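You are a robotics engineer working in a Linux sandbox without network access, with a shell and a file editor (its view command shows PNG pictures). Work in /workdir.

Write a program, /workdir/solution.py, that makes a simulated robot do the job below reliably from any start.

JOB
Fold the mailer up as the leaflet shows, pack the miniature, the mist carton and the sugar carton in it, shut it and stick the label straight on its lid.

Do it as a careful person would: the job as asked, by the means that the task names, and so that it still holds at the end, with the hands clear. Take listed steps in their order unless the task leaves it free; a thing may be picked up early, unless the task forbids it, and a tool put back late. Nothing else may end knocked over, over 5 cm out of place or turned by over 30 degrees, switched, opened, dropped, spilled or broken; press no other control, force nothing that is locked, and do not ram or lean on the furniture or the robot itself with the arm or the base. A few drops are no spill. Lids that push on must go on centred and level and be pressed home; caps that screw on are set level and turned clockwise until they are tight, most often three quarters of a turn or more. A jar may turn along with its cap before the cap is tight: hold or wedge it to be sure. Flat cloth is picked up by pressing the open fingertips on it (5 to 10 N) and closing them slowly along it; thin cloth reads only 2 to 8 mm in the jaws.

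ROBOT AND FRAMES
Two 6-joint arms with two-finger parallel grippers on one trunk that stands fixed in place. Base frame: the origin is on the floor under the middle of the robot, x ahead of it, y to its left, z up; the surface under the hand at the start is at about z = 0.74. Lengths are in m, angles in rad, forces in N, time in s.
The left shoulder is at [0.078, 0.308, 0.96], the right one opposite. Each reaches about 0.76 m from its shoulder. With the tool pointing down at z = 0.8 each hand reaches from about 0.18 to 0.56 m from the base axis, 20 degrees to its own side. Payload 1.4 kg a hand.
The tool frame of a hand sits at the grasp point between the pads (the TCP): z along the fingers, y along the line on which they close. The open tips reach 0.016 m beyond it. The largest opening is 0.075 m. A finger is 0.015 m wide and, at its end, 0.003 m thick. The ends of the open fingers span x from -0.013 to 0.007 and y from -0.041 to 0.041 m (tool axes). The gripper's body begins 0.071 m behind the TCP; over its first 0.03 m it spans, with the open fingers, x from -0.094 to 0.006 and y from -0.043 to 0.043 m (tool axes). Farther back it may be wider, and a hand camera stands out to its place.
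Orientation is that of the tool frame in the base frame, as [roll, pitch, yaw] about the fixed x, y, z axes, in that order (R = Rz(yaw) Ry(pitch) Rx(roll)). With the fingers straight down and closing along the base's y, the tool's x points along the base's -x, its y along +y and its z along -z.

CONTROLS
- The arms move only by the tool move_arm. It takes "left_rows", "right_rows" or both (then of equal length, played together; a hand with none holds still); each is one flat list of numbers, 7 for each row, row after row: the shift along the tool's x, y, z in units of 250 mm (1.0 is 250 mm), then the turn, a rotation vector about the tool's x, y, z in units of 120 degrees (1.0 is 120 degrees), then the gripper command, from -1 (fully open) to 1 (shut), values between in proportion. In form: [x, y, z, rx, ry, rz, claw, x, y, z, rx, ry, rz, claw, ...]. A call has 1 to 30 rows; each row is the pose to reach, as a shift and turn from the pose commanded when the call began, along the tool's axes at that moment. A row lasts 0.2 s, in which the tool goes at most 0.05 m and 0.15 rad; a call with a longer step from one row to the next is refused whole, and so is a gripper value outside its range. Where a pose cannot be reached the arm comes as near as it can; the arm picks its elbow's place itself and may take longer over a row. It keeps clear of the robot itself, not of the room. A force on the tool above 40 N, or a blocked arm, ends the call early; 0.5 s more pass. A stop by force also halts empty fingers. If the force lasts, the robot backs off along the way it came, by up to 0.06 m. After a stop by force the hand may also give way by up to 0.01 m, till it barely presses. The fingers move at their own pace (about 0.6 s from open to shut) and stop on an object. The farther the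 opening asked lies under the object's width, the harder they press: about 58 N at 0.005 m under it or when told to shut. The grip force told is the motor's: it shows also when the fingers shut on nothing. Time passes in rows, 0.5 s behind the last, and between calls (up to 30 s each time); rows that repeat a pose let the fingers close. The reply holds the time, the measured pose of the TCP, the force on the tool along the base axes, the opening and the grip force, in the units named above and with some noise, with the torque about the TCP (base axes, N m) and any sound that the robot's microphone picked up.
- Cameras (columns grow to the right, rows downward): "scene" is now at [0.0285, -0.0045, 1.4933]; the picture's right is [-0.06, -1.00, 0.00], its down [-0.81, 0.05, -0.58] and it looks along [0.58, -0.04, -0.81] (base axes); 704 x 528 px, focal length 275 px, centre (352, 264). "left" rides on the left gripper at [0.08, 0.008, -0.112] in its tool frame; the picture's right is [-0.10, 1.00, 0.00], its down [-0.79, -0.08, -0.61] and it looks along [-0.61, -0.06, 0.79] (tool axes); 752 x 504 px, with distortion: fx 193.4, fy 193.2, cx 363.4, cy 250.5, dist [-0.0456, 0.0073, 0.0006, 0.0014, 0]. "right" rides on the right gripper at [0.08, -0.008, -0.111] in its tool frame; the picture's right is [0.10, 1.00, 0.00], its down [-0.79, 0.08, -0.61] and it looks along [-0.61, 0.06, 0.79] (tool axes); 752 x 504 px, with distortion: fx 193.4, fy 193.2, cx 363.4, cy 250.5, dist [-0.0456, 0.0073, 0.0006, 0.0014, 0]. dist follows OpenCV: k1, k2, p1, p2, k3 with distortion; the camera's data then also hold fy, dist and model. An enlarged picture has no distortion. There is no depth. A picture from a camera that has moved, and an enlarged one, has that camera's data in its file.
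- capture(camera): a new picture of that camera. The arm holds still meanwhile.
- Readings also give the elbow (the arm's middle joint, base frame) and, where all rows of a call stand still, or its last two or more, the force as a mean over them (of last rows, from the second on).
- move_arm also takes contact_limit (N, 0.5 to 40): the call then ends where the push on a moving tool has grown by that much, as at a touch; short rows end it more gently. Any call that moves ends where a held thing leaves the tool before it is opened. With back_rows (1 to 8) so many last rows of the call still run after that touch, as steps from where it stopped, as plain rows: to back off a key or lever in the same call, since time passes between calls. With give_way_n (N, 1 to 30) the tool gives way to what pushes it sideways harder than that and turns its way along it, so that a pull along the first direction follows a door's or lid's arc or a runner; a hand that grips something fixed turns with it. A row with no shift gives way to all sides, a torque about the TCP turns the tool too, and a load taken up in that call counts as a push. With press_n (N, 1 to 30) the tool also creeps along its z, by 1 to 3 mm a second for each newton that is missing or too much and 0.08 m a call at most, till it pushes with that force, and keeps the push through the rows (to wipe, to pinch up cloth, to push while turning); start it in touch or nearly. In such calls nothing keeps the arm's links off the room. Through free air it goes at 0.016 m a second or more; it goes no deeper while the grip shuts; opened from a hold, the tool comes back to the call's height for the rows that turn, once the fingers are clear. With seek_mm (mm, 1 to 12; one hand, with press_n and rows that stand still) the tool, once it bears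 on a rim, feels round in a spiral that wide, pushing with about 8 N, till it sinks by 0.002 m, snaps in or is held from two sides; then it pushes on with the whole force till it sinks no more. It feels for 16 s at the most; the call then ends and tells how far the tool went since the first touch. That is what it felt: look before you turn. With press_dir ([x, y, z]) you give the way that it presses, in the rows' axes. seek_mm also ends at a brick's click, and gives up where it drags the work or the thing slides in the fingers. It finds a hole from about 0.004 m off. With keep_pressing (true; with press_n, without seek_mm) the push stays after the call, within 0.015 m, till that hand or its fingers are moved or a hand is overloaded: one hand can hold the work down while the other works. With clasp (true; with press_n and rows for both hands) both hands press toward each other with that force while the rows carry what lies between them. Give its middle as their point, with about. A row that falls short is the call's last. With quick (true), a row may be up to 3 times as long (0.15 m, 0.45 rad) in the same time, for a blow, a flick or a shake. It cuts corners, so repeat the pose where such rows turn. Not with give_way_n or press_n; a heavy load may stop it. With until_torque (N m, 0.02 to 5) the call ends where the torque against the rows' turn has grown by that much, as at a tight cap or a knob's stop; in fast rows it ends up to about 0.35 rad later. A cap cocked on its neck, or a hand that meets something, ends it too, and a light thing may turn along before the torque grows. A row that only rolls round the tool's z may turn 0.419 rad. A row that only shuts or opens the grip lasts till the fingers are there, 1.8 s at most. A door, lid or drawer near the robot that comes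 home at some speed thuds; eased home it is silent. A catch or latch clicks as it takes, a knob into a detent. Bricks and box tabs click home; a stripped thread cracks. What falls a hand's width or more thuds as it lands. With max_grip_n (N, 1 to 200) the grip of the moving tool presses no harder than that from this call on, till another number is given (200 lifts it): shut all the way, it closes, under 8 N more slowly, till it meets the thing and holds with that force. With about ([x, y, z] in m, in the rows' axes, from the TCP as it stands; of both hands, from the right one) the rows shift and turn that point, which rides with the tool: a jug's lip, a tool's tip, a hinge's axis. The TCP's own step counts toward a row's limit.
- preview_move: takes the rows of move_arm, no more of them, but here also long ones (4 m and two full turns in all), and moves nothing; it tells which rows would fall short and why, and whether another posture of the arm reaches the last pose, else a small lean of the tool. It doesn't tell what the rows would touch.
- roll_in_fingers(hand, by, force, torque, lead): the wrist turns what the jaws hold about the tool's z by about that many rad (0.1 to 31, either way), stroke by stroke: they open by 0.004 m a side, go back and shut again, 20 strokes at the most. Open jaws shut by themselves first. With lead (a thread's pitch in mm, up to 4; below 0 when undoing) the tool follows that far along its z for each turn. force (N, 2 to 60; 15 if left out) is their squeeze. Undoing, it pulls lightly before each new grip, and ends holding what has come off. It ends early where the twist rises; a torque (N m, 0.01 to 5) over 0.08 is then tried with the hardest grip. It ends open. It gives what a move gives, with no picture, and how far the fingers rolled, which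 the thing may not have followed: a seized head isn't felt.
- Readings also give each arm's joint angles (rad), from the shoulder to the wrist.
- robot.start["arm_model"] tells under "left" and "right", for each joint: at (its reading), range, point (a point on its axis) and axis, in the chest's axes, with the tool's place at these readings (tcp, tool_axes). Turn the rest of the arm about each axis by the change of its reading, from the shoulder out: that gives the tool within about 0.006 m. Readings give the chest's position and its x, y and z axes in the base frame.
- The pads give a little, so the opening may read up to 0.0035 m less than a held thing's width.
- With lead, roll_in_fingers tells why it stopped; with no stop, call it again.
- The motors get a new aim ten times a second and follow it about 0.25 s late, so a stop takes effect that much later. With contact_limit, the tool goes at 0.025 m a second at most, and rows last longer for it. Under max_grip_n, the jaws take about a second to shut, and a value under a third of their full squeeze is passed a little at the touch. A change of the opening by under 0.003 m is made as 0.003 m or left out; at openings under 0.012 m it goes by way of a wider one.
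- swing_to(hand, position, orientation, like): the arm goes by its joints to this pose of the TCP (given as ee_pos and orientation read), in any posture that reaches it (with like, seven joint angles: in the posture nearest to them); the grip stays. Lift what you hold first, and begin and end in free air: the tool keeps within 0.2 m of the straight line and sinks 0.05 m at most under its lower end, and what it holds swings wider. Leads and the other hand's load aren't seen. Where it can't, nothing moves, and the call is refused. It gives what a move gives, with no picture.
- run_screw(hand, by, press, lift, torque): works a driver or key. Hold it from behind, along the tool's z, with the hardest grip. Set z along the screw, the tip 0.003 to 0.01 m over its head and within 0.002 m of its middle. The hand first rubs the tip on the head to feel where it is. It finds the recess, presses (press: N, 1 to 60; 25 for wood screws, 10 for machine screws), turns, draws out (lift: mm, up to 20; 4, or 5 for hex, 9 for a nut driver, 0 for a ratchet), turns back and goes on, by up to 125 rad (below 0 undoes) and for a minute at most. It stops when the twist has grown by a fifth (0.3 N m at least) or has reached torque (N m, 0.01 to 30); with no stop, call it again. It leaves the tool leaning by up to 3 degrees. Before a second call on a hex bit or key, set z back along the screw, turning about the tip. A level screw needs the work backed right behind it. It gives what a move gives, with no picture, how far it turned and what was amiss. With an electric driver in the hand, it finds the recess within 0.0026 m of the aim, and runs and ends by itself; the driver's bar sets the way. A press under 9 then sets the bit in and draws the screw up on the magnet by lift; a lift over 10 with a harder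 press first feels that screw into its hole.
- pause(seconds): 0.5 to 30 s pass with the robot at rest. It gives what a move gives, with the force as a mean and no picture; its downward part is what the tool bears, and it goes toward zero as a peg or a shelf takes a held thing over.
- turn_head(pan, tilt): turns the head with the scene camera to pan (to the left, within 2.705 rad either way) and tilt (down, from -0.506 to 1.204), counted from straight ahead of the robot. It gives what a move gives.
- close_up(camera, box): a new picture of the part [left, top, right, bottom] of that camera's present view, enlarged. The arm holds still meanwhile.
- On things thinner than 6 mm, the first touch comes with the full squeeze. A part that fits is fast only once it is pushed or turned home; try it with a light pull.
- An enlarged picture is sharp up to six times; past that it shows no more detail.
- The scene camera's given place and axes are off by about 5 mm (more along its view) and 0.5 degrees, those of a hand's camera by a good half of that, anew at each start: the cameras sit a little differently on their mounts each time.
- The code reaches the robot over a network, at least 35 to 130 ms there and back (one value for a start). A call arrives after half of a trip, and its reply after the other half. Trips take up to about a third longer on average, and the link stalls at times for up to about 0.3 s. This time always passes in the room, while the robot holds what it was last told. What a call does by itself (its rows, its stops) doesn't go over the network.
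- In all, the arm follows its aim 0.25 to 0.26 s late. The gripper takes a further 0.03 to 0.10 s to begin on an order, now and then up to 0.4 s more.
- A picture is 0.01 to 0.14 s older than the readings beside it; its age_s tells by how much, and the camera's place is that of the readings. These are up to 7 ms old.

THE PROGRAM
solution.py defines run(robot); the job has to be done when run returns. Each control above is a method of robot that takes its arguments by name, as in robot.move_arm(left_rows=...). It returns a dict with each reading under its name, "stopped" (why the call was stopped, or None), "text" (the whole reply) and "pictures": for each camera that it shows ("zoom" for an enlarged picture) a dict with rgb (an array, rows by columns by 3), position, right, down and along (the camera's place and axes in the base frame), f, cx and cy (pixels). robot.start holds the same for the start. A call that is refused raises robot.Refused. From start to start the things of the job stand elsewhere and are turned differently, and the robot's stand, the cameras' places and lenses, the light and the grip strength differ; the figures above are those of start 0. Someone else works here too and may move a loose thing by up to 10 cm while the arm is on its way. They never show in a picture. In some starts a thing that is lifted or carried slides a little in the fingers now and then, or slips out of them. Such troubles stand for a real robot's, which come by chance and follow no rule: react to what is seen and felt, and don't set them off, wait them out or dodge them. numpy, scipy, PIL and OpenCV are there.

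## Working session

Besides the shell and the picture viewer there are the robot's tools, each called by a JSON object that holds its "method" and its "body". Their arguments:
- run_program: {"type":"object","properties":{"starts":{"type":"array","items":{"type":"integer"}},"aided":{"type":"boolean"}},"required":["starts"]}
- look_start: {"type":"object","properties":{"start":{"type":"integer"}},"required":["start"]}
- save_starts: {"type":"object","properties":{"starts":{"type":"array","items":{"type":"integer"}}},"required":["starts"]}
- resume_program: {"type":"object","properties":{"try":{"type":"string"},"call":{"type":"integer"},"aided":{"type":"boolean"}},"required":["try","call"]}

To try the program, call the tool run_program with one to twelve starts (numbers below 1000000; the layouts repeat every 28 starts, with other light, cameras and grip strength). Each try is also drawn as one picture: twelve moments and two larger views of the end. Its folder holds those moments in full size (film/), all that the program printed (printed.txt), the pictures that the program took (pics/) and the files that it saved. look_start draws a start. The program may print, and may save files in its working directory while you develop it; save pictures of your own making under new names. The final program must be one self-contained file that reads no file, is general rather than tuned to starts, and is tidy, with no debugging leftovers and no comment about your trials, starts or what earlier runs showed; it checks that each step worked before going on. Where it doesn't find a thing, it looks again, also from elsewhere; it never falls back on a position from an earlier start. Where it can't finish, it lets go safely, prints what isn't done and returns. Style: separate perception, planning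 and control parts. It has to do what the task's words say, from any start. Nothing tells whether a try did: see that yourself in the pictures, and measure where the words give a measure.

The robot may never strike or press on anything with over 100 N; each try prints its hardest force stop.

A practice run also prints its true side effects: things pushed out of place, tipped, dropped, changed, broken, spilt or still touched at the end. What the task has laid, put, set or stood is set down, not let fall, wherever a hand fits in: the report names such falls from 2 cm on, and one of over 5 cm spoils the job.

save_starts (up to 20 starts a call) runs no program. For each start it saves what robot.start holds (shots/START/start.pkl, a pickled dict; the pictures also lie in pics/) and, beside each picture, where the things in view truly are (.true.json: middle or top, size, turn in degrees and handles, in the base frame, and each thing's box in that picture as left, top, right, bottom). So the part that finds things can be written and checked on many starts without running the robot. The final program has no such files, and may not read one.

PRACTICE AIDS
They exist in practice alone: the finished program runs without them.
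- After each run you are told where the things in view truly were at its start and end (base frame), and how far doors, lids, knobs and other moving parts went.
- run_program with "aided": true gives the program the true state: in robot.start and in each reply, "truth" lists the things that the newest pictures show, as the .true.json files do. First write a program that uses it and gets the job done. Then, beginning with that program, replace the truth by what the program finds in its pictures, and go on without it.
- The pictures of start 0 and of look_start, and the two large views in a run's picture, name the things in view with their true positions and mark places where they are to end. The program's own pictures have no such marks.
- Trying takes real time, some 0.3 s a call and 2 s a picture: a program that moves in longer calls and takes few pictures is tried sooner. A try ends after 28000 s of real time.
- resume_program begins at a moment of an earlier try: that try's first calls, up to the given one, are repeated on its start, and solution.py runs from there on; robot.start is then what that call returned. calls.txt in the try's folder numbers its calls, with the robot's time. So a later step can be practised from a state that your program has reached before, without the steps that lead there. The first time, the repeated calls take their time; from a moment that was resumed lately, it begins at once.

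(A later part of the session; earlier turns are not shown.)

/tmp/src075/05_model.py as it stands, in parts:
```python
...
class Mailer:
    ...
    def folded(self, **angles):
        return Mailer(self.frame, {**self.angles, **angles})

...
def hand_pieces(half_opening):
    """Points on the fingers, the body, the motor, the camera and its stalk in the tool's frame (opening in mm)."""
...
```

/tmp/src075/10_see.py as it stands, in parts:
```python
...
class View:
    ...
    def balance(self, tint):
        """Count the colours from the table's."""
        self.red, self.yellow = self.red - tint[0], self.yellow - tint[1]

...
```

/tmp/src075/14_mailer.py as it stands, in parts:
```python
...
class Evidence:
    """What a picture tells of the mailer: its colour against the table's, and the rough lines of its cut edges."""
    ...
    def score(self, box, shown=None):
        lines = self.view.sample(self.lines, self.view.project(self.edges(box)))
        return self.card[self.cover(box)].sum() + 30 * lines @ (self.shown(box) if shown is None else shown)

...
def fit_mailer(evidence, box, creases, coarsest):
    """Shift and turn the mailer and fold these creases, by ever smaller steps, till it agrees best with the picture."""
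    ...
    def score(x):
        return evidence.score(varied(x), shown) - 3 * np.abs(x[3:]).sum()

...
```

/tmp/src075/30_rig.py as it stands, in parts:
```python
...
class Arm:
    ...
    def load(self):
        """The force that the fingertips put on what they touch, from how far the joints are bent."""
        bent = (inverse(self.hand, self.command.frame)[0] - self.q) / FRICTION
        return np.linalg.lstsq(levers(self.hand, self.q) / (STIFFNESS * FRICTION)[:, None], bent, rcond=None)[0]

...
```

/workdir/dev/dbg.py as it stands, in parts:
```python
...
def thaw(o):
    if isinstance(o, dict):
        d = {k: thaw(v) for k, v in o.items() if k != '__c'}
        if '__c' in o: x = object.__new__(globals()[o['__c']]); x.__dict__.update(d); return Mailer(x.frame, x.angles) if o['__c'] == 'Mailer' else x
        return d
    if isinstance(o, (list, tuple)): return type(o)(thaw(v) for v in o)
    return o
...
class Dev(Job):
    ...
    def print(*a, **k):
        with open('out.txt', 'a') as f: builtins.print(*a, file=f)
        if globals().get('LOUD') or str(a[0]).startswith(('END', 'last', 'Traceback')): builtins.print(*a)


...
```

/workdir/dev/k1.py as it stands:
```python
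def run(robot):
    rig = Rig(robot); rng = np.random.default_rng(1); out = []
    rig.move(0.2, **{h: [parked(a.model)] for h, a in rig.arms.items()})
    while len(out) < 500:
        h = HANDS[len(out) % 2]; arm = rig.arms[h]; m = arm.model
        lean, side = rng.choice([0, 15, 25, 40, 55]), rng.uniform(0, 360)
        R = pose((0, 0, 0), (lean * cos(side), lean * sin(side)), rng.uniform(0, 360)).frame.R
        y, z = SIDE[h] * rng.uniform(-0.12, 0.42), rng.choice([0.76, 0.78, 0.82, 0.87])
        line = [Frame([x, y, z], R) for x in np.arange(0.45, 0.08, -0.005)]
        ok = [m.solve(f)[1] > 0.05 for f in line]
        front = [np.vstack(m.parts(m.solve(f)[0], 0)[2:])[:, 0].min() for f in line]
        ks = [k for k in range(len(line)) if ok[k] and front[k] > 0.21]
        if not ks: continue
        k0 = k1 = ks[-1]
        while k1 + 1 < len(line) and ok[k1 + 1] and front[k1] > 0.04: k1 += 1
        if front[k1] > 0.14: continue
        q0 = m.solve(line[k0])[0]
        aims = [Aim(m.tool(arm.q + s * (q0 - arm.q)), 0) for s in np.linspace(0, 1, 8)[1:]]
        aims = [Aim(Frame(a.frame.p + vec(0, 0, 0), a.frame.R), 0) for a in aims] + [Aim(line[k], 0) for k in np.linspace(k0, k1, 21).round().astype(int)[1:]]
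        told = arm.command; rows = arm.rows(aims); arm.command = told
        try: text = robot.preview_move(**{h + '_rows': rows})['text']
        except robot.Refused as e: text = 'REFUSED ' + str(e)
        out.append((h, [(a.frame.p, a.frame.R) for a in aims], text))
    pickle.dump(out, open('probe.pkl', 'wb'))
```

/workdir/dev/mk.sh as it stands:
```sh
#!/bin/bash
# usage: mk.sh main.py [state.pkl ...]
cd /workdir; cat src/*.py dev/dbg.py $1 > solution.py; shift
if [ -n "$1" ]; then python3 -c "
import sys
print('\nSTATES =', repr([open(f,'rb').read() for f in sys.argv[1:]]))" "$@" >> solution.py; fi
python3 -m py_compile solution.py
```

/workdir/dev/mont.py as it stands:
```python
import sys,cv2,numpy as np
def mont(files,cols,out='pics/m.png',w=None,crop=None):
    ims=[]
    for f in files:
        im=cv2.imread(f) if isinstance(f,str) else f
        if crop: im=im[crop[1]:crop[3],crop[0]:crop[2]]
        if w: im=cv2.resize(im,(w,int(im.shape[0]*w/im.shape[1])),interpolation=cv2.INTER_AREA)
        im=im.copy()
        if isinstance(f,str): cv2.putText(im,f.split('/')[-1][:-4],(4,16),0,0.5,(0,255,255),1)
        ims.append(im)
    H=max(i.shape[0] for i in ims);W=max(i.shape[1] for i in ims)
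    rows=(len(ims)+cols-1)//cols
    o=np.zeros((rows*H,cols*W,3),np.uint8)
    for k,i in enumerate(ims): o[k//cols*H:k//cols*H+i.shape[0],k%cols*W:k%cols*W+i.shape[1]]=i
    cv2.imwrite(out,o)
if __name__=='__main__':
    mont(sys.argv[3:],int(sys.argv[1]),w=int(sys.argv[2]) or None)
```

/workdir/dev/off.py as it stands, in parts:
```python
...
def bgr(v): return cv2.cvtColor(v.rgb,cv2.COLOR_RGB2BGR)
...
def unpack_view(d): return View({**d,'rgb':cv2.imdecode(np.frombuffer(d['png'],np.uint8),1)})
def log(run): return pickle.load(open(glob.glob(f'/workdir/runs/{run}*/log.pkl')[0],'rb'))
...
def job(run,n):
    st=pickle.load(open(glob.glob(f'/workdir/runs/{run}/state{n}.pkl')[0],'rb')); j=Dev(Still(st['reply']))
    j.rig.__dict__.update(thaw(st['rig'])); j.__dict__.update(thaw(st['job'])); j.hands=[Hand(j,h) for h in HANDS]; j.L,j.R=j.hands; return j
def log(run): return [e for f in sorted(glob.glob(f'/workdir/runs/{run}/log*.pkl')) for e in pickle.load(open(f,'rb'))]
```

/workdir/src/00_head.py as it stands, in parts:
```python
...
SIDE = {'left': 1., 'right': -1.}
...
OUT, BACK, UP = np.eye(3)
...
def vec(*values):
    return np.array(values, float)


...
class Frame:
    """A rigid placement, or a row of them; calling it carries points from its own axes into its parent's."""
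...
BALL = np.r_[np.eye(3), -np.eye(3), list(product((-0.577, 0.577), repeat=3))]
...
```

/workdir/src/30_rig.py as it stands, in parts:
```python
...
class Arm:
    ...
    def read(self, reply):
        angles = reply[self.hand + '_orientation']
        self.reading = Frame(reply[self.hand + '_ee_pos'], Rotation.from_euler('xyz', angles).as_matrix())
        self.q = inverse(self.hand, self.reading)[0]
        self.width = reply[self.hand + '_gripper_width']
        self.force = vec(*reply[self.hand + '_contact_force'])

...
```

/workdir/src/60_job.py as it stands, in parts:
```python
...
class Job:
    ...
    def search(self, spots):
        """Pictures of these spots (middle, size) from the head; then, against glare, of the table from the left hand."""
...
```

View /workdir/pics/m.png

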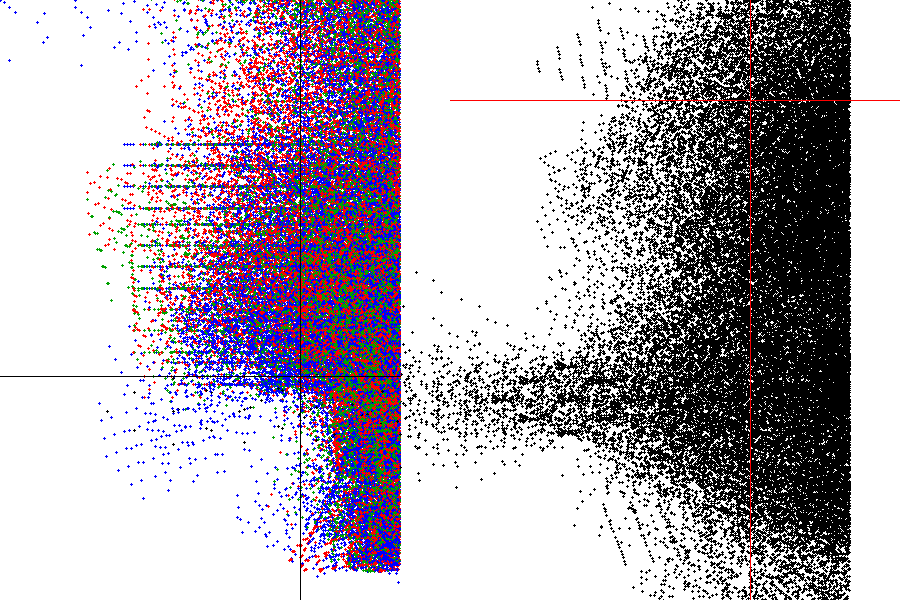

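```bash
cd /workdir; cat > /tmp/t4.py <<'E'
exec(open('/workdir/dev/off.py').read())
D=thaw(pickle.load(open('/tmp/D.pkl','rb')))
names='upper fore link wristmotor f1 f2 body motor cam stalk'.split()
PP=[np.array([d[2][k] for d in D]) for k in range(10)]
def dist(P,X,Z0,Z1,Y):
    b=np.stack([P[...,0]-X,np.maximum(P[...,2]-Z1,Z0-P[...,2]),np.abs(P[...,1])-Y],-1)
    return (np.linalg.norm(np.maximum(b,0),axis=-1)+np.minimum(b.max(-1),0)).min(-1)
def parts(x):
    mg=[x[4],x[4],0,x[5],x[6]]
    return np.array([dist(PP[k],*x[:4])-g-x[7] for k,g in zip((4,5,6,7,8),mg)])
best=None
for X in (0.16,0.18):
  for Z0 in (0.7,0.79,0.82):
    r=least_squares(lambda x:parts(x).min(0),[X,Z0,0.86,0.4,0,0,0,0.005],loss='cauchy',f_scale=0.004)
    if best is None or r.cost<best.cost: best=r
print(best.x); R=parts(best.x); res=R.min(0); arg=R.argmin(0)
for a in set(arg): print(names[a+4],(arg==a).sum(),np.percentile(res[arg==a],[0,5,25,50,75,95,100]).round(3))
for i in np.argsort(-res)[:14]:
    h,F,p,_=D[i]; print(h,res[i].round(3),names[arg[i]+4],F.p,F.R[:,2].round(2),'cam',p[8].mean(0).round(3),'wm',p[3][-len(BALL):].mean(0).round(3))
E
python3 /tmp/t4.py
```

```text
[ -0.4431  57.2705 -55.5669   0.2791   0.0003   0.      -0.0011  56.4232]
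f1 149 [-0.001 -0.001 -0.001 -0.     0.001  0.001  0.004]
f2 110 [-0.001 -0.001 -0.001  0.     0.001  0.002  0.005]
body 171 [-0.001 -0.001 -0.    -0.     0.     0.005  0.005]
motor 36 [-0.001 -0.001 -0.     0.     0.     0.001  0.001]
cam 21 [-0.001 -0.001 -0.     0.     0.     0.     0.001]
right 0.005 body [ 0.228  -0.4094  0.76  ] [-0. -0. -1.] cam [ 0.213 -0.491  0.88 ] wm [ 0.316 -0.396  0.927]
right 0.005 body [ 0.193  -0.3941  0.76  ] [ 0.  0. -1.] cam [ 0.112 -0.375  0.88 ] wm [ 0.309 -0.448  0.927]
left 0.005 body [0.271  0.3831 0.76  ] [-0.  0. -1.] cam [0.325 0.32  0.88 ] wm [0.314 0.462 0.927]
left 0.005 body [ 0.232  -0.0494  0.76  ] [ 0. -0. -1.] cam [0.235 0.034 0.88 ] wm [ 0.264 -0.171  0.927]
right 0.005 body [ 0.201  -0.3114  0.76  ] [ 0.  0. -1.] cam [ 0.12  -0.331  0.88 ] wm [ 0.329 -0.301  0.927]
left 0.005 body [0.227  0.2139 0.76  ] [ 0.  0. -1.] cam [0.205 0.294 0.88 ] wm [0.307 0.122 0.927]
left 0.005 body [ 0.227  -0.0227  0.76  ] [ 0. -0. -1.] cam [0.22 0.06 0.88] wm [ 0.267 -0.144  0.927]
right 0.005 body [ 0.223 -0.305  0.76 ] [-0. -0. -1.] cam [ 0.189 -0.229  0.88 ] wm [ 0.323 -0.366  0.927]
left 0.005 body [0.22   0.2702 0.76  ] [ 0.  0. -1.] cam [0.173 0.339 0.88 ] wm [0.325 0.205 0.927]
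right 0.005 body [ 0.219  -0.0724  0.76  ] [-0.  0. -1.] cam [ 0.169 -0.139  0.88 ] wm [0.295 0.032 0.927]
left 0.005 body [ 0.27  -0.081  0.76 ] [-0.  0. -1.] cam [ 0.32  -0.015  0.88 ] wm [ 0.278 -0.194  0.927]
left 0.005 body [0.215  0.0291 0.76  ] [-0. -0. -1.] cam [ 0.16  -0.033  0.88 ] wm [ 0.296 -0.005  0.927]
left 0.005 body [0.209  0.1743 0.76  ] [ 0. -0. -1.] cam [0.144 0.226 0.88 ] wm [0.309 0.093 0.927]
left 0.005 body [0.211  0.1198 0.76  ] [-0. -0. -1.] cam [0.15  0.176 0.88 ] wm [0.299 0.026 0.927]
```

```bash
cd /workdir; sed -i "s/,loss='cauchy',f_scale=0.004)/,loss='cauchy',f_scale=0.004,bounds=([0.1,0.5,0.83,0.2,-0.03,-0.03,-0.05,0],[0.2,0.83,0.88,0.6,0.03,0.03,0.03,0.04]))/; s/\[:14\]/[:9]/" /tmp/t4.py; python3 /tmp/t4.py
```

```text
[ 0.1982  0.83    0.8488  0.4454  0.0033 -0.0068 -0.0081  0.    ]
f1 184 [-0.013 -0.012 -0.01  -0.003  0.002  0.011  0.037]
f2 130 [-0.013 -0.012 -0.005  0.001  0.004  0.016  0.054]
body 119 [-0.009 -0.009 -0.008 -0.006 -0.003  0.011  0.026]
motor 10 [-0.002 -0.002 -0.001  0.001  0.001  0.008  0.014]
cam 44 [-0.001 -0.001 -0.001 -0.     0.001  0.003  0.024]
left 0.054 f2 [0.258  0.2866 0.87  ] [ 0.26 -0.02 -0.97] cam [0.147 0.294 0.964] wm [0.339 0.28  1.064]
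right 0.037 f1 [ 0.241  -0.2502  0.87  ] [ 0.42 -0.06 -0.91] cam [ 0.133 -0.298  0.956] wm [ 0.27  -0.168  1.061]
left 0.034 f1 [0.239  0.3791 0.87  ] [ 0.21  0.15 -0.97] cam [0.137 0.338 0.966] wm [0.323 0.395 1.063]
left 0.026 body [0.191  0.0743 0.76  ] [-0.82 -0.04 -0.58] cam [0.288 0.162 0.825] wm [ 0.372 -0.006  0.799]
right 0.025 body [ 0.19   -0.4077  0.76  ] [-0.82  0.02 -0.57] cam [ 0.274 -0.332  0.852] wm [ 0.38  -0.479  0.777]
left 0.024 body [0.191  0.3298 0.76  ] [-0.8  -0.12 -0.59] cam [0.268 0.425 0.839] wm [0.384 0.309 0.785]
left 0.024 cam [0.243  0.2468 0.87  ] [ 0.45 -0.61 -0.66] cam [0.119 0.317 0.903] wm [0.28  0.375 1.032]
left 0.023 f2 [0.203  0.1763 0.78  ] [-0.77 -0.21 -0.61] cam [0.288 0.282 0.835] wm [0.389 0.142 0.831]
right 0.022 f1 [ 0.197  -0.4166  0.78  ] [-0.81 -0.06 -0.58] cam [ 0.262 -0.466  0.901] wm [ 0.399 -0.389  0.781]
```

```bash
cd /workdir; cat > /tmp/t4.py <<'E'
exec(open('/workdir/dev/off.py').read())
D=thaw(pickle.load(open('/tmp/D.pkl','rb')))
names='upper fore link wristmotor f1 f2 body motor cam stalk'.split()
D=[d for d in D if not (d[1].p[2]>0.86 and abs(d[1].p[1])>0.2)]
PP=[np.array([d[2][k] for d in D]) for k in range(10)]
def dist(P,X,Z0,Z1,Y):
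    b=np.stack([P[...,0]-X,np.maximum(P[...,2]-Z1,Z0-P[...,2]),np.abs(P[...,1])-Y],-1)
    return (np.linalg.norm(np.maximum(b,0),axis=-1)+np.minimum(b.max(-1),0)).min(-1)
def parts(x):
    mg=[x[4],x[4],0,x[5],x[6]]
    return np.array([np.minimum(dist(PP[k],*x[:4]),dist(PP[k],x[8],0,x[2],x[3]))-g-x[7] for k,g in zip((4,5,6,7,8),mg)])
rs=[]
for X,Z0,X2,m in product((0.15,0.17,0.19),(0.79,0.82),(0.13,0.16),(0.005,0.02)):
    rs.append(least_squares(lambda x:parts(x).min(0),[X,Z0,0.85,0.44,0,0,0,m,X2],loss='cauchy',f_scale=0.004,bounds=([0.1,0.5,0.81,0.2,-0.03,-0.04,-0.05,0,0.05],[0.21,0.845,0.88,0.6,0.03,0.03,0.03,0.04,0.2])))
rs.sort(key=lambda r:r.cost)
for r in rs[:3]: print(r.cost,r.x)
R=parts(rs[0].x); res=R.min(0); arg=R.argmin(0)
for a in set(arg): print(names[a+4],(arg==a).sum(),np.percentile(res[arg==a],[0,5,25,50,75,95,100]).round(3))
im=np.full((500,1000,3),255,np.uint8)
for o,ks in enumerate(((4,5),(6,),(7,),(8,))):
    for k in ks:
        for p in PP[k].reshape(-1,3):
            if 0.12<p[0]<0.22 and abs(p[1])<0.42: cv2.circle(im,(int(o*250+(p[0]-0.12)*2400),int((0.92-p[2])*2400)),1,(0,0,0),-1)
    for X in (0.15,0.19): cv2.line(im,(int(o*250+(X-.12)*2400),0),(int(o*250+(X-.12)*2400),500),(0,0,255))
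for Z in (0.85,0.8): cv2.line(im,(0,int((.92-Z)*2400)),(1000,int((.92-Z)*2400)),(0,0,255))
cv2.imwrite('/workdir/pics/m.png',im)
E
python3 /tmp/t4.py
```

```text
0.001154664079398858 [ 0.21    0.845   0.8495  0.4369  0.0003 -0.0009 -0.0016  0.      0.0506]
0.0011979081062469803 [ 0.21    0.845   0.8494  0.4361  0.0004 -0.0009 -0.0019  0.      0.1436]
0.0012005579873864277 [ 0.21    0.845   0.8494  0.4416  0.0004 -0.0009 -0.0019  0.      0.1436]
f1 149 [-0.003 -0.002 -0.002  0.     0.001  0.004  0.009]
f2 83 [-0.003 -0.002 -0.002  0.     0.003  0.007  0.021]
body 139 [-0.002 -0.002 -0.002 -0.001 -0.     0.015  0.024]
motor 24 [-0.001 -0.001 -0.001 -0.     0.001  0.004  0.012]
cam 42 [-0.001 -0.001 -0.    -0.     0.     0.009  0.015]
```

View /workdir/pics/m.png

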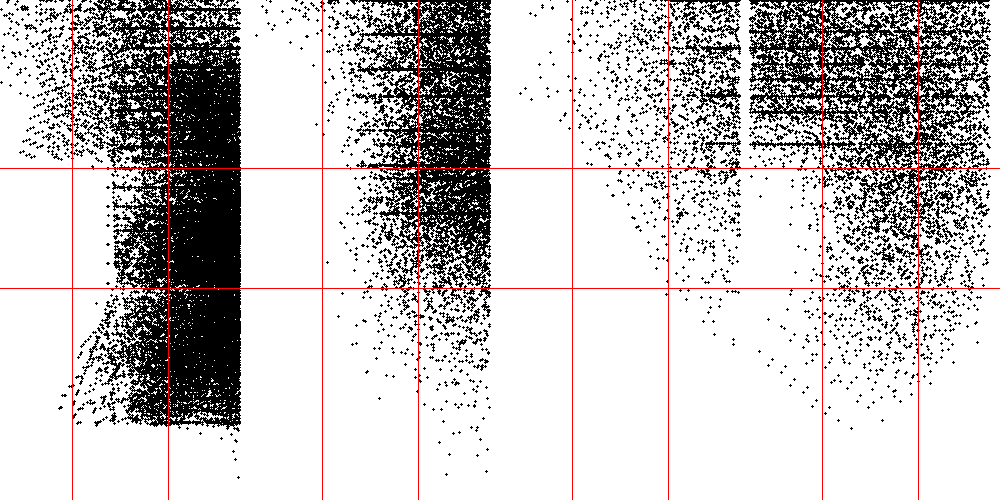

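```bash
cd /workdir; cat > /tmp/t5.py <<'E'
exec(open('/workdir/dev/off.py').read())
D0=thaw(pickle.load(open('/tmp/D.pkl','rb')))
D=[d for d in D0 if not (d[1].p[2]>0.86 and abs(d[1].p[1])>0.2) and abs(d[1].p[1])<0.36]
p=np.array([d[1].p for d in D]); R=np.array([d[1].R for d in D]); sy=np.array([SIDE[d[0]] for d in D])
def rooms(x):
    S=x[3:].reshape(-1,4); S=np.vstack([S,S*(1,-1,1,1)]); c=p[:,None]+np.einsum('nij,kj->nki',R,S[:,:3])
    return np.hypot(np.maximum(c[...,0]-x[0],0),np.maximum(np.abs(c[...,2]-x[1])-x[2],0))-S[:,3]
rng=np.random.default_rng(0); pts=np.vstack(hand_pieces(20)); 
for N in (4,6):
    rs=[]
    for t in range(30):
        S=np.array([(0,0.02,-0.02,.03),(-0.02,0.02,-0.07,.05),(-0.06,0.02,-0.09,.05),(0.08,0.01,-0.12,.03),(-0.044,0,-0.15,0.04),(-0.02,0.02,-0.04,0.04)][:N])+rng.normal(0,0.008,(N,4)); S[:,3]=np.clip(S[:,3],0.016,0.089)
        rs.append(least_squares(lambda x:rooms(x).min(1),np.r_[0.15,0.83,0.015,S.ravel()],loss='cauchy',f_scale=0.003,max_nfev=80,bounds=(np.r_[0.14,0.8,0.002,[-.3,-.3,-.3,0.015]*N],np.r_[0.17,0.86,0.04,[.3,.3,.3,0.09]*N])))
    r=min(rs,key=lambda r:r.cost); print(N,r.cost,r.x[:3]); print(r.x[3:].reshape(-1,4)); res=rooms(r.x); print(np.bincount(res.argmin(1)%N),np.percentile(res.min(1),[0,2,5,25,50,75,95,98,100]))
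for i in np.argsort(-res.min(1))[:8]:
    h,F,pp,_=D[i]; print(h,res[i].min().round(3),F.p,F.R[:,2].round(2),'cam',pp[8].mean(0).round(3),'wm',pp[3][-len(BALL):].mean(0).round(3))
E
timeout 550 python3 /tmp/t5.py; grep -n "platform_room\|PLATFORM" src/*.py | cut -c1-170
```

```text
4 0.001039049115922996 [0.1452 0.8266 0.0253]
[[ 0.0003  0.037   0.0086  0.0276]
 [-0.0064  0.0471 -0.052   0.0383]
 [-0.0825  0.0501 -0.0625  0.0348]
 [ 0.0906  0.0106 -0.1242  0.0291]]
[102 122  85  64] [-0.0167 -0.0104 -0.0058 -0.0012  0.0001  0.0013  0.0112  0.0293  0.0684]
6 0.0007477481289479106 [0.1445 0.8261 0.0245]
[[-0.0067  0.0443 -0.036   0.0366]
 [ 0.0007  0.0567 -0.0607  0.0279]
 [-0.0827  0.0503 -0.062   0.0354]
 [ 0.091  -0.     -0.1229  0.0318]
 [-0.0451  0.     -0.1829  0.0477]
 [ 0.0003  0.0369  0.0089  0.0285]]
[59 65 82 58 11 98] [-0.0113 -0.0056 -0.0036 -0.001   0.      0.001   0.0077  0.0196  0.0369]
left 0.037 [0.238  0.2796 0.82  ] [ 0.22  0.13 -0.97] cam [0.13  0.271 0.918] wm [0.325 0.235 1.007]
right 0.033 [ 0.215  -0.2728  0.82  ] [-0.01 -0.26 -0.97] cam [ 0.135 -0.257  0.941] wm [ 0.338 -0.191  0.969]
left 0.029 [0.209  0.2103 0.82  ] [-0.04 -0.26 -0.97] cam [0.132 0.256 0.935] wm [0.34  0.222 0.984]
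right 0.029 [ 0.217  -0.3435  0.82  ] [ 0.24 -0.09 -0.97] cam [ 0.108 -0.342  0.917] wm [ 0.301 -0.335  1.013]
right 0.025 [ 0.237  -0.3196  0.82  ] [ 0.24  0.09 -0.97] cam [ 0.138 -0.288  0.922] wm [ 0.313 -0.382  1.006]
left 0.025 [0.218  0.3589 0.82  ] [ 0. -0. -1.] cam [0.142 0.325 0.94 ] wm [0.337 0.408 0.987]
left 0.023 [0.226  0.2297 0.82  ] [ 0.25 -0.57 -0.78] cam [0.119 0.268 0.911] wm [0.307 0.36  0.964]
right 0.02 [ 0.241  -0.3366  0.82  ] [ 0.41  0.09 -0.91] cam [ 0.125 -0.306  0.902] wm [ 0.279 -0.408  1.014]
src/22_plan.py:7:PLATFORM = vec(0.15, 0.865)   # the front face and the top of what the arms stand on
src/22_plan.py:16:def platform_room(points):
src/22_plan.py:17:    beyond = points[..., [0, 2]] - PLATFORM
src/22_plan.py:34:    rooms.append((platform_room((model.foot(model.x).inverse() @ frames @ told)(hull)) - margin) / 0.025)
src/22_plan.py:145:                   platform_room(body) - 0.005, 20 * room)
src/30_rig.py:74:            if platform_room(told(hand_hull(0))) > 0.004:
```

```bash
cd /workdir; sed -i 's/\[parked(a.model)\]/[parked(a.model).opened(0)]/' dev/k1.py; bash dev/mk.sh dev/k1.py
```

```text
(no output)
```

{"method": "resume_program", "body": {"try": "084_start5", "call": 2, "aided": true}}

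```text
start 5: the program ran to its end; ended at 78 s after 502 calls; force stops 0; side effects: none; picture: runs/085_start5/film.png
truly, at the start (base frame, m): mailer middle [0.425, -0.045, 0.741], turned -96.0 degrees; miniature middle [0.374, 0.265, 0.75], turned -5.0 degrees; mailer inside top [0.429, -0.046, 0.743], turned -96.0 degrees; mist carton middle [0.59, 0.196, 0.748], turned -11.0 degrees; sugar carton middle [0.428, 0.373, 0.748], turned 153.0 degrees; label middle [0.407, -0.37, 0.815], turned -101.0 degrees; label feeder middle [0.456, -0.38, 0.777], turned -101.0 degrees; mailer right inner wall middle [0.405, -0.244, 0.741], turned to -0.0 degrees (shut 90.0, open 0.0); mailer right wall top middle [0.409, -0.208, 0.741], turned to -0.0 degrees (shut 90.0, open 0.0); mailer right front ear middle [0.336, -0.147, 0.741], turned to -0.0 degrees (shut 90.0, open 0.0); mailer right outer wall middle [0.412, -0.172, 0.741], turned to -0.0 degrees (shut 90.0, open 0.0); mailer right back ear middle [0.492, -0.163, 0.741], turned to 0.0 degrees (shut 90.0, open 0.0)
truly, at the end (base frame, m): mailer middle [0.425, -0.045, 0.741], turned -96.0 degrees; miniature middle [0.374, 0.265, 0.75], turned -5.0 degrees; mailer inside top [0.429, -0.046, 0.743], turned -96.0 degrees; mist carton middle [0.59, 0.196, 0.748], turned -11.0 degrees; sugar carton middle [0.428, 0.373, 0.748], turned 153.0 degrees; label middle [0.407, -0.37, 0.815], turned -101.0 degrees; label feeder middle [0.456, -0.38, 0.777], turned -101.0 degrees; mailer right inner wall middle [0.405, -0.244, 0.741], turned to -0.0 degrees (shut 90.0, open 0.0); mailer right wall top middle [0.409, -0.208, 0.741], turned to -0.0 degrees (shut 90.0, open 0.0)
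truly, parts that move: mailer right inner wall turns from 90 (shut) to 0 (open) degrees: -0 at the start, -0 to -0 on the way, -0 at the end; mailer right wall top turns from 90 (shut) to 0 (open) degrees: -0 at the start, -0 to -0 on the way, -0 at the end; mailer right front ear turns from 90 (shut) to 0 (open) degrees: -0 at the start, -0 to -0 on the way, -0 at the end; mailer right outer wall turns from 90 (shut) to 0 (open) degrees: -0 at the start, -0 to -0 on the way, -0 at the end; mailer right back ear turns from 90 (shut) to 0 (open) degrees: 0 at the start, 0 to 0 on the way, 0 at the end
```

```bash
cd /workdir; cat > /tmp/t6.py <<'E'
exec(open('/workdir/dev/off.py').read())
D=[]
for run,w in (('084',0.075),('085',0.)):
  for h,fr,t in pickle.load(open(f'/workdir/runs/{run}_start5/probe.pkl','rb')):
    m=re.search(r'\(row (\d+): ([^;]*); short by ([\d.]+) m',t)
    if m and 'body' in m[2] and int(m[1])>8:
        F=Frame(*fr[int(m[1])-1])
        if abs(F.p[1])<0.37: D.append((F.p+vec(float(m[3]),0,0),F.R,w))
p,R,W=(np.array(v) for v in zip(*D))
S0=np.array([(0,0,.009,.0285,1),(-.007,.007,-.036,.0366,1),(0,.019,-.061,.028,1),(-.083,.012,-.062,.035,1),(-.083,.035,-.08,.03,0),(0,.035,-.085,.03,0),(.091,0,-.123,.032,0),(-.045,0,-.183,.048,0)])
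def rooms(x):
    S=x[2:].reshape(-1,4); c=S[None,:,:3]+(W[:,None]/2*S0[:,4])[...,None]*BACK; c=np.concatenate([c,c*(1,-1,1)],1); r=np.r_[S[:,3],S[:,3]]
    c=p[:,None]+np.einsum('nij,nkj->nki',R,c)
    plate=np.hypot(np.maximum(c[...,0]-0.145,0),np.maximum(np.abs(c[...,2]-0.826)-0.025,0))
    base=np.hypot(np.maximum(np.hypot(c[...,0]-0.078,np.abs(c[...,1])-0.308)-x[0],0),np.maximum(c[...,2]-x[1],0))
    return np.minimum(plate,base)-r
x0=np.r_[0.035,0.98,S0[:,:4].ravel()]
r=least_squares(lambda x:np.r_[rooms(x).min(1),0.15*(x-x0)],x0,loss='cauchy',f_scale=0.003)
print(r.x[:2]); print((r.x[2:].reshape(-1,4)*1000).round()); res=rooms(r.x)
for w in (0.075,0): print(w,np.bincount(res[W==w].argmin(1)%8),np.percentile(res[W==w].min(1),[0,2,5,25,50,75,95,98,100]))
for i in np.argsort(-res.min(1))[:5]: print(res[i].min().round(3),p[i],R[i][:,2].round(2),W[i],p[i]+R[i]@vec(.091,0,-.123))
E
python3 /tmp/t6.py; grep -n "def shoulder" -A3 src/00_head.py; sed -n '/^class Frame/,/^def /p' src/00_head.py | head -32
```

```text
[0.0203 0.957 ]
[[   1.    0.    6.   28.]
 [  -5.    8.  -34.   33.]
 [   2.   20.  -61.   26.]
 [ -83.   13.  -63.   34.]
 [ -88.   49.  -78.   16.]
 [  -9.   26.  -66.   33.]
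 [  91.   -0. -123.   31.]
 [ -46.    2. -185.   44.]]
0.075 [131  55  63  85   0   0  77  12] [-0.0159 -0.0086 -0.0043 -0.0009  0.0003  0.0014  0.0064  0.0112  0.0192]
0 [107  59   9  38  48  51  87  13] [-0.022  -0.0119 -0.0087 -0.0047 -0.0006  0.002   0.009   0.0128  0.0235]
0.024 [ 0.2    -0.2377  0.87  ] [ 0.41  0.08 -0.91] 0.0 [ 0.141  -0.1572  0.986 ]
0.019 [ 0.215  -0.2728  0.82  ] [-0.01 -0.26 -0.97] 0.075 [ 0.1268 -0.2573  0.944 ]
0.019 [ 0.225  -0.2998  0.87  ] [ 0.06  0.42 -0.91] 0.075 [ 0.1335 -0.3183  0.9912]
0.018 [0.211  0.2103 0.82  ] [-0.04 -0.26 -0.97] 0.0 [0.1261 0.2581 0.938 ]
0.017 [ 0.212  -0.2728  0.82  ] [-0.01 -0.26 -0.97] 0.0 [ 0.1238 -0.2573  0.944 ]
142:def shoulder(hand):
143-    return vec(0.06, 0.3 * SIDE[hand], 0.96)
144-
145-
class Frame:
    """A rigid placement, or a row of them; calling it carries points from its own axes into its parent's."""

    def __init__(self, p=(0, 0, 0), R=None):
        self.p = np.array(p, float)
        self.R = np.eye(3) if R is None else np.array(R, float)

    def __call__(self, points):
        return np.asarray(points, float) @ np.swapaxes(self.R, -1, -2) + (self.p if self.p.ndim == 1 else self.p[:, None])

    def __matmul__(self, other):
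        return Frame(self.p + (self.R @ other.p[..., None])[..., 0], self.R @ other.R)

    def __getitem__(self, index):
        return Frame(self.p[index], self.R[index])

    def inverse(self):
        return Frame(-self.R.T @ self.p, self.R.T)

    def nudged(self, x):
        """Shifted by x[:3] and turned about its own origin by x[3:6], in the parent's axes."""
        return Frame(self.p + x[:3], rotv(x[3:6]) @ self.R)

    @property
    def yaw(self):
        return np.degrees(np.arctan2(self.R[..., 1, 0], self.R[..., 0, 0]))


def flat(x, y, yaw, z=TABLE):
```

```bash
cd /workdir; sed -n '/^def chain/,/^def levers/p' src/00_head.py | head -30; sed -n '/^class ArmModel/,/    def solve/p' src/00_head.py; ls runs/083_start144/pics | wc -l; ls runs/083_start144/pics | tail -3; cat src/12_things.py | sed -n '1,62p'
```

```text
def chain(hand, q):
    """The tool's frame, and a point on and the direction of each joint's axis."""
    s = SIDE[hand]
    A = rotv([0, 0, -s * q[0]])

    def link(length, angle):
        return length * (A[:, 0] * np.sin(angle) + A[:, 2] * np.cos(angle))

    pitch = q[1] + q[2] + q[3]
    p1 = shoulder(hand) + 0.02 * A[:, 0]
    p2 = p1 + link(UPPER_ARM, q[1])
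    p3 = p2 + link(FOREARM, q[1] + q[2] - FOREARM_BEND)
    p4 = p3 + link(WRIST, pitch)
    B = A @ rotv([0, pitch, 0])
    R = B @ rotv([-s * (q[4] - np.pi / 2), 0, 0]) @ rotv([0, 0, -s * q[5]])
    points = np.array([shoulder(hand), p1, p2, p3, p4, p4])
    axes = np.array([-s * A[:, 2], A[:, 1], A[:, 1], A[:, 1], -s * B[:, 0], -s * R[:, 2]])
    return Frame(p4 + R @ WRIST_TO_TCP, R), points, axes


def forward(hand, q):
    return chain(hand, q)[0]


def joint_room(q):
    return np.minimum(q - Q_LO, Q_HI - q).min(-1)


def inverse(hand, tool):
    """Joint angles for a tool frame and the least room to a joint's end (negative: out of reach)."""
class ArmModel:
    """Where the tool and its camera truly are, given the joint angles."""

    # Standard deviations of: the arm's foot (shift, turn), five joint zeros, the camera's mount (shift, turn).
    SPREAD = vec(.012, .012, .006, .02, .02, .02, .02, .02, .04, .04, .05, .002, .002, .002, .004, .004, .004)

    def __init__(self, hand):
        self.hand = hand
        self.x = np.zeros(len(self.SPREAD))

    def foot(self, x):
        origin = shoulder(self.hand)
        return Frame(origin).nudged(x) @ Frame(-origin)

    def tool(self, q, x=None):
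        x = self.x if x is None else x
        return self.foot(x) @ forward(self.hand, q + np.r_[0, x[6:11]])

    def camera(self, q, mount, x=None):
        x = self.x if x is None else x
        return self.tool(q, x) @ mount.nudged(x[11:])

    def solve(self, tool):
396
925_zoom.png
928_zoom.json
928_zoom.png


def table_tint(view):
    """The colour that most of the table has in this picture."""
    pixels = view.project(lattice((0.3, -0.5, TABLE), (0.7, 0.5, TABLE), 0.008))
    column, row = pixels[view.shows(pixels)].astype(int).T
    red, yellow, light = (image[row, column] for image in (view.red, view.yellow, view.light))
    usable = (light > 70) & ~view.glaring[row, column] & (yellow > 0.05)
    colours = np.c_[red, yellow][usable][::4]
    near = np.abs(colours[:, None] - colours).max(2) < 0.025
    crowded = near.sum(1) > 0.3 * near.sum(1).max()
    least_brown = colours.sum(1) < colours[crowded].sum(1).min() + 0.11
    return np.median(colours[crowded & least_brown], 0)


def colour_mask(view, name):
    if name == 'label':
        white = view.light * ((view.yellow < -0.06) & (view.red < 0.03))
        return white > np.maximum(95, 0.75 * cv2.dilate(white, np.ones((121, 121))))
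    if name == 'mist carton':
        return (view.red < -0.15) & (view.yellow > -0.08) & (view.light > 35)
    reddish = (view.red - np.minimum(view.yellow, 0.22) > 0.09) & (view.red > 0.12) & (view.light > 25)
    blue = np.exp(-0.16 - view.yellow)
    hue = (1 - blue) / np.maximum(np.exp(0.07 + view.red) - blue, 1e-3)
    return reddish & ((hue < 0.2) == (name == 'sugar carton'))


def fit_block(view, outline, size, base):
    """The block of that size, standing at that height, whose outline in the picture is most like this one."""
    outline = np.float32(outline)
    area = cv2.contourArea(outline)

    def mismatch(x):
        hull = cv2.convexHull(np.float32(view.project(Block(Frame([*x[:2] / 1000, base], rz(x[2])), size).corners)))
        common = cv2.intersectConvexConvex(hull, outline)[0]
        return 1 - common / (area + cv2.contourArea(hull) - common)

    middle, sides, turn = cv2.minAreaRect(np.float32(1000 * view.cast(outline, base + size[2] / 2)[:, :2]))
    start = vec(*middle, turn + 90 * (sides[0] < sides[1]) - 90 * (size[0] < size[1]))
    fit = minimize(mismatch, start, method='Nelder-Mead',
                   options={'initial_simplex': start + np.r_[np.zeros((1, 3)), 4 * np.eye(3)], 'xatol': 0.1, 'fatol': 1e-3})
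    return 1 - fit.fun, Block(Frame([*fit.x[:2] / 1000, base], rz(fit.x[2])), size)


def find_block(view, name, sizes, base, allowed):
    """The best match for a thing, resting in one of these ways, among the patches of its colour; or None."""
    mask = colour_mask(view, name).astype(np.uint8)
    mask = cv2.morphologyEx(cv2.morphologyEx(mask, cv2.MORPH_OPEN, np.ones((3, 3))), cv2.MORPH_CLOSE, np.ones((5, 5)))
    best = (0.72, None)
    for contour in cv2.findContours(mask, cv2.RETR_EXTERNAL, cv2.CHAIN_APPROX_SIMPLE)[0]:
        outline = cv2.convexHull(contour)[:, 0]
        ground = view.cast(outline, base)
        if 0.4 < cv2.contourArea(np.float32(ground[:, :2])) / (sizes[0][0] * sizes[0][1]) < 4 and allowed(ground.mean(0)):
            for k, size in enumerate(sizes):
                match, block = fit_block(view, outline, size, base)
                best = max(best, (match - 0.05 * (k > 0), block), key=lambda pair: pair[0])
    return best[1]


def find_carton(view, name, allowed):
    length, width, height = CARTONS[name]
    return find_block(view, name, [(length, width, height), (length, height, width), (width, height, length)], TABLE, allowed)
```

```bash
cd /workdir; ls runs/083_start144/pics | grep png | awk -F_ '$1>=686 && $1<=712' | tr '\n' ' '; python3 - <<'E'
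import cv2,glob,numpy as np
fs=[f for f in sorted(glob.glob('/workdir/runs/083_start144/pics/*.png')) if 687<=int(f.split('/')[-1].split('_')[0])<=709]
ims=[cv2.resize(cv2.imread(f),(300,225)) for f in fs][:8]
for im,f in zip(ims,fs): cv2.putText(im,f.split('/')[-1][:-4],(5,20),0,0.6,(0,0,255),2)
ims+= [ims[0]*0]*(8-len(ims))
cv2.imwrite('/workdir/pics/m.png',np.vstack([np.hstack(ims[:4]),np.hstack(ims[4:])]))
E
```

```text
692_zoom.png 695_zoom.png 696_zoom.png 699_left.png 
```

View /workdir/pics/m.png

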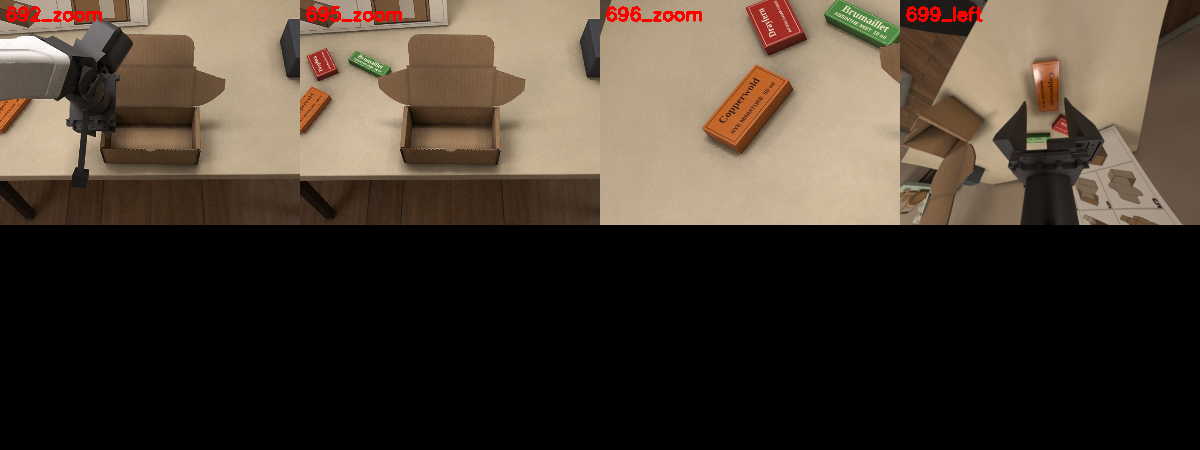

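```bash
cd /workdir; python3 - <<'E'
import cv2,glob,numpy as np
fs=sorted(glob.glob('/workdir/runs/083_start144/pics/*.png'))
L=[k for k,f in enumerate(fs) if 'left' in f and int(f.split('/')[-1][:3])>700]
fs=[fs[L[0]-1],fs[L[0]],fs[L[1]-1],fs[L[1]]]
ims=[cv2.resize(cv2.imread(f) if 'zoom' in f else cv2.imread(f)[100:370,190:550],(300,225)) for f in fs]
for im,f in zip(ims,fs): cv2.putText(im,f.split('/')[-1][:-4],(5,20),0,0.6,(0,0,255),2)
cv2.imwrite('/workdir/pics/m.png',np.hstack(ims))
E
```

```text
(no output)
```

View /workdir/pics/m.png

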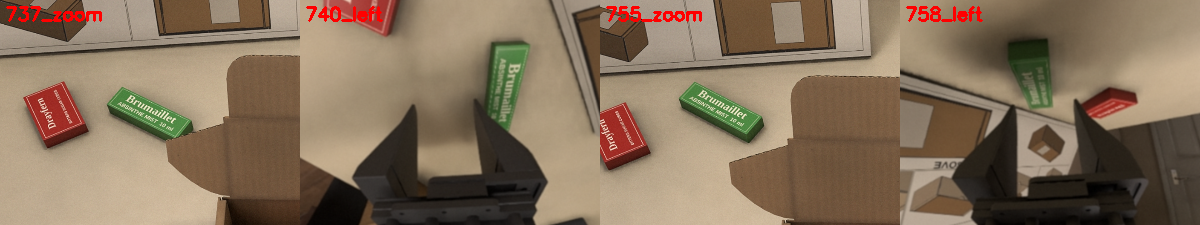

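```bash
cd /workdir; cat > /tmp/t7.py <<'E'
exec(open('/workdir/dev/off.py').read())
def ev_of(e,j):
    v=unpack_view(e['view']); v.balance(e['tint']); arms=thaw(e['arms'])
    return Evidence(v,j.table,[p for a in arms.values() for p in a.parts])
def first(run):
    return job(run,min(int(f.split('state')[-1][:-4]) for f in glob.glob(f'/workdir/runs/{run}/state*.pkl')))
ims=[]
if __name__=='__main__':
  for run,ns in (('083_start154',(575,590,606,619)),('081_start59',range(547,592)),('080_start59',(663,697))):
    j=first('080_start59' if '59' in run else run)
    for e in log(run):
        if e['n'] in ns and e['tag']=='observe':
            ev=ev_of(e,j); box=thaw(e['prior']); T=e['true']['angles']; out=[]
            for b in (35,50,70,90):
                f=fit_mailer(ev,box.folded(back=b,lid=-25,front=90,flap=0),['back'],16); out.append((ev.score(f),f.angles['back']))
            g=fit_mailer(ev,box.folded(back=max(out)[1],lid=-25,front=90,flap=0),['back','lid'],16)
            print(run,e['n'],f"true B {T['back']:.0f} lid {T['lid']:.0f} tilt {e['tilt']}",'seen',round(e['seen']['angles']['back']),'| only back',[(round(s/100),round(a)) for s,a in out],'| both',round(g.angles['back']),round(g.angles['lid']))
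            if '154' in run: ims.append(cv2.resize(bgr(ev.view),(330,248)))
  cv2.imwrite('/workdir/pics/m.png',np.hstack(ims))
E
python3 /tmp/t7.py
```

```text
083_start154 575 true B 45 lid -24 tilt 11 seen 70 | only back [(727, 31), (728, 33), (672, 84), (673, 85)] | both 32 -25
083_start154 590 true B 34 lid -24 tilt 0 seen 69 | only back [(404, 33), (404, 33), (366, 84), (366, 84)] | both 33 -24
083_start154 606 true B 77 lid -24 tilt 0 seen 85 | only back [(302, 40), (302, 40), (321, 79), (322, 80)] | both 78 -22
083_start154 619 true B 77 lid -24 tilt 0 seen 78 | only back [(743, 41), (743, 42), (793, 78), (793, 79)] | both 80 -28
081_start59 547 true B 45 lid -24 tilt 0 seen 57 | only back [(822, 46), (822, 46), (822, 46), (822, 46)] | both 46 -25
081_start59 550 true B 45 lid -24 tilt 0 seen 44 | only back [(822, 44), (822, 44), (822, 44), (822, 44)] | both 44 -25
081_start59 553 true B 45 lid -24 tilt 0 seen 43 | only back [(268, 43), (268, 43), (245, 75), (245, 75)] | both 43 -25
081_start59 562 true B 44 lid -24 tilt 0 seen 43 | only back [(386, 43), (386, 43), (386, 43), (348, 76)] | both 43 -25
081_start59 578 true B 86 lid -24 tilt 0 seen 86 | only back [(251, 28), (251, 28), (277, 88), (277, 88)] | both 88 -26
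081_start59 579 true B 86 lid -24 tilt 0 seen 90 | only back [(249, 28), (249, 28), (274, 88), (274, 88)] | both 88 -25
081_start59 591 true B 86 lid -24 tilt 0 seen 87 | only back [(682, 28), (682, 28), (773, 88), (773, 88)] | both 88 -25
080_start59 663 true B 39 lid -22 tilt 4 seen 50 | only back [(447, 40), (444, 41), (444, 41), (447, 40)] | both 40 -25
080_start59 697 true B 92 lid -22 tilt 0 seen 99 | only back [(224, 19), (224, 19), (243, 95), (243, 95)] | both 91 -18
```

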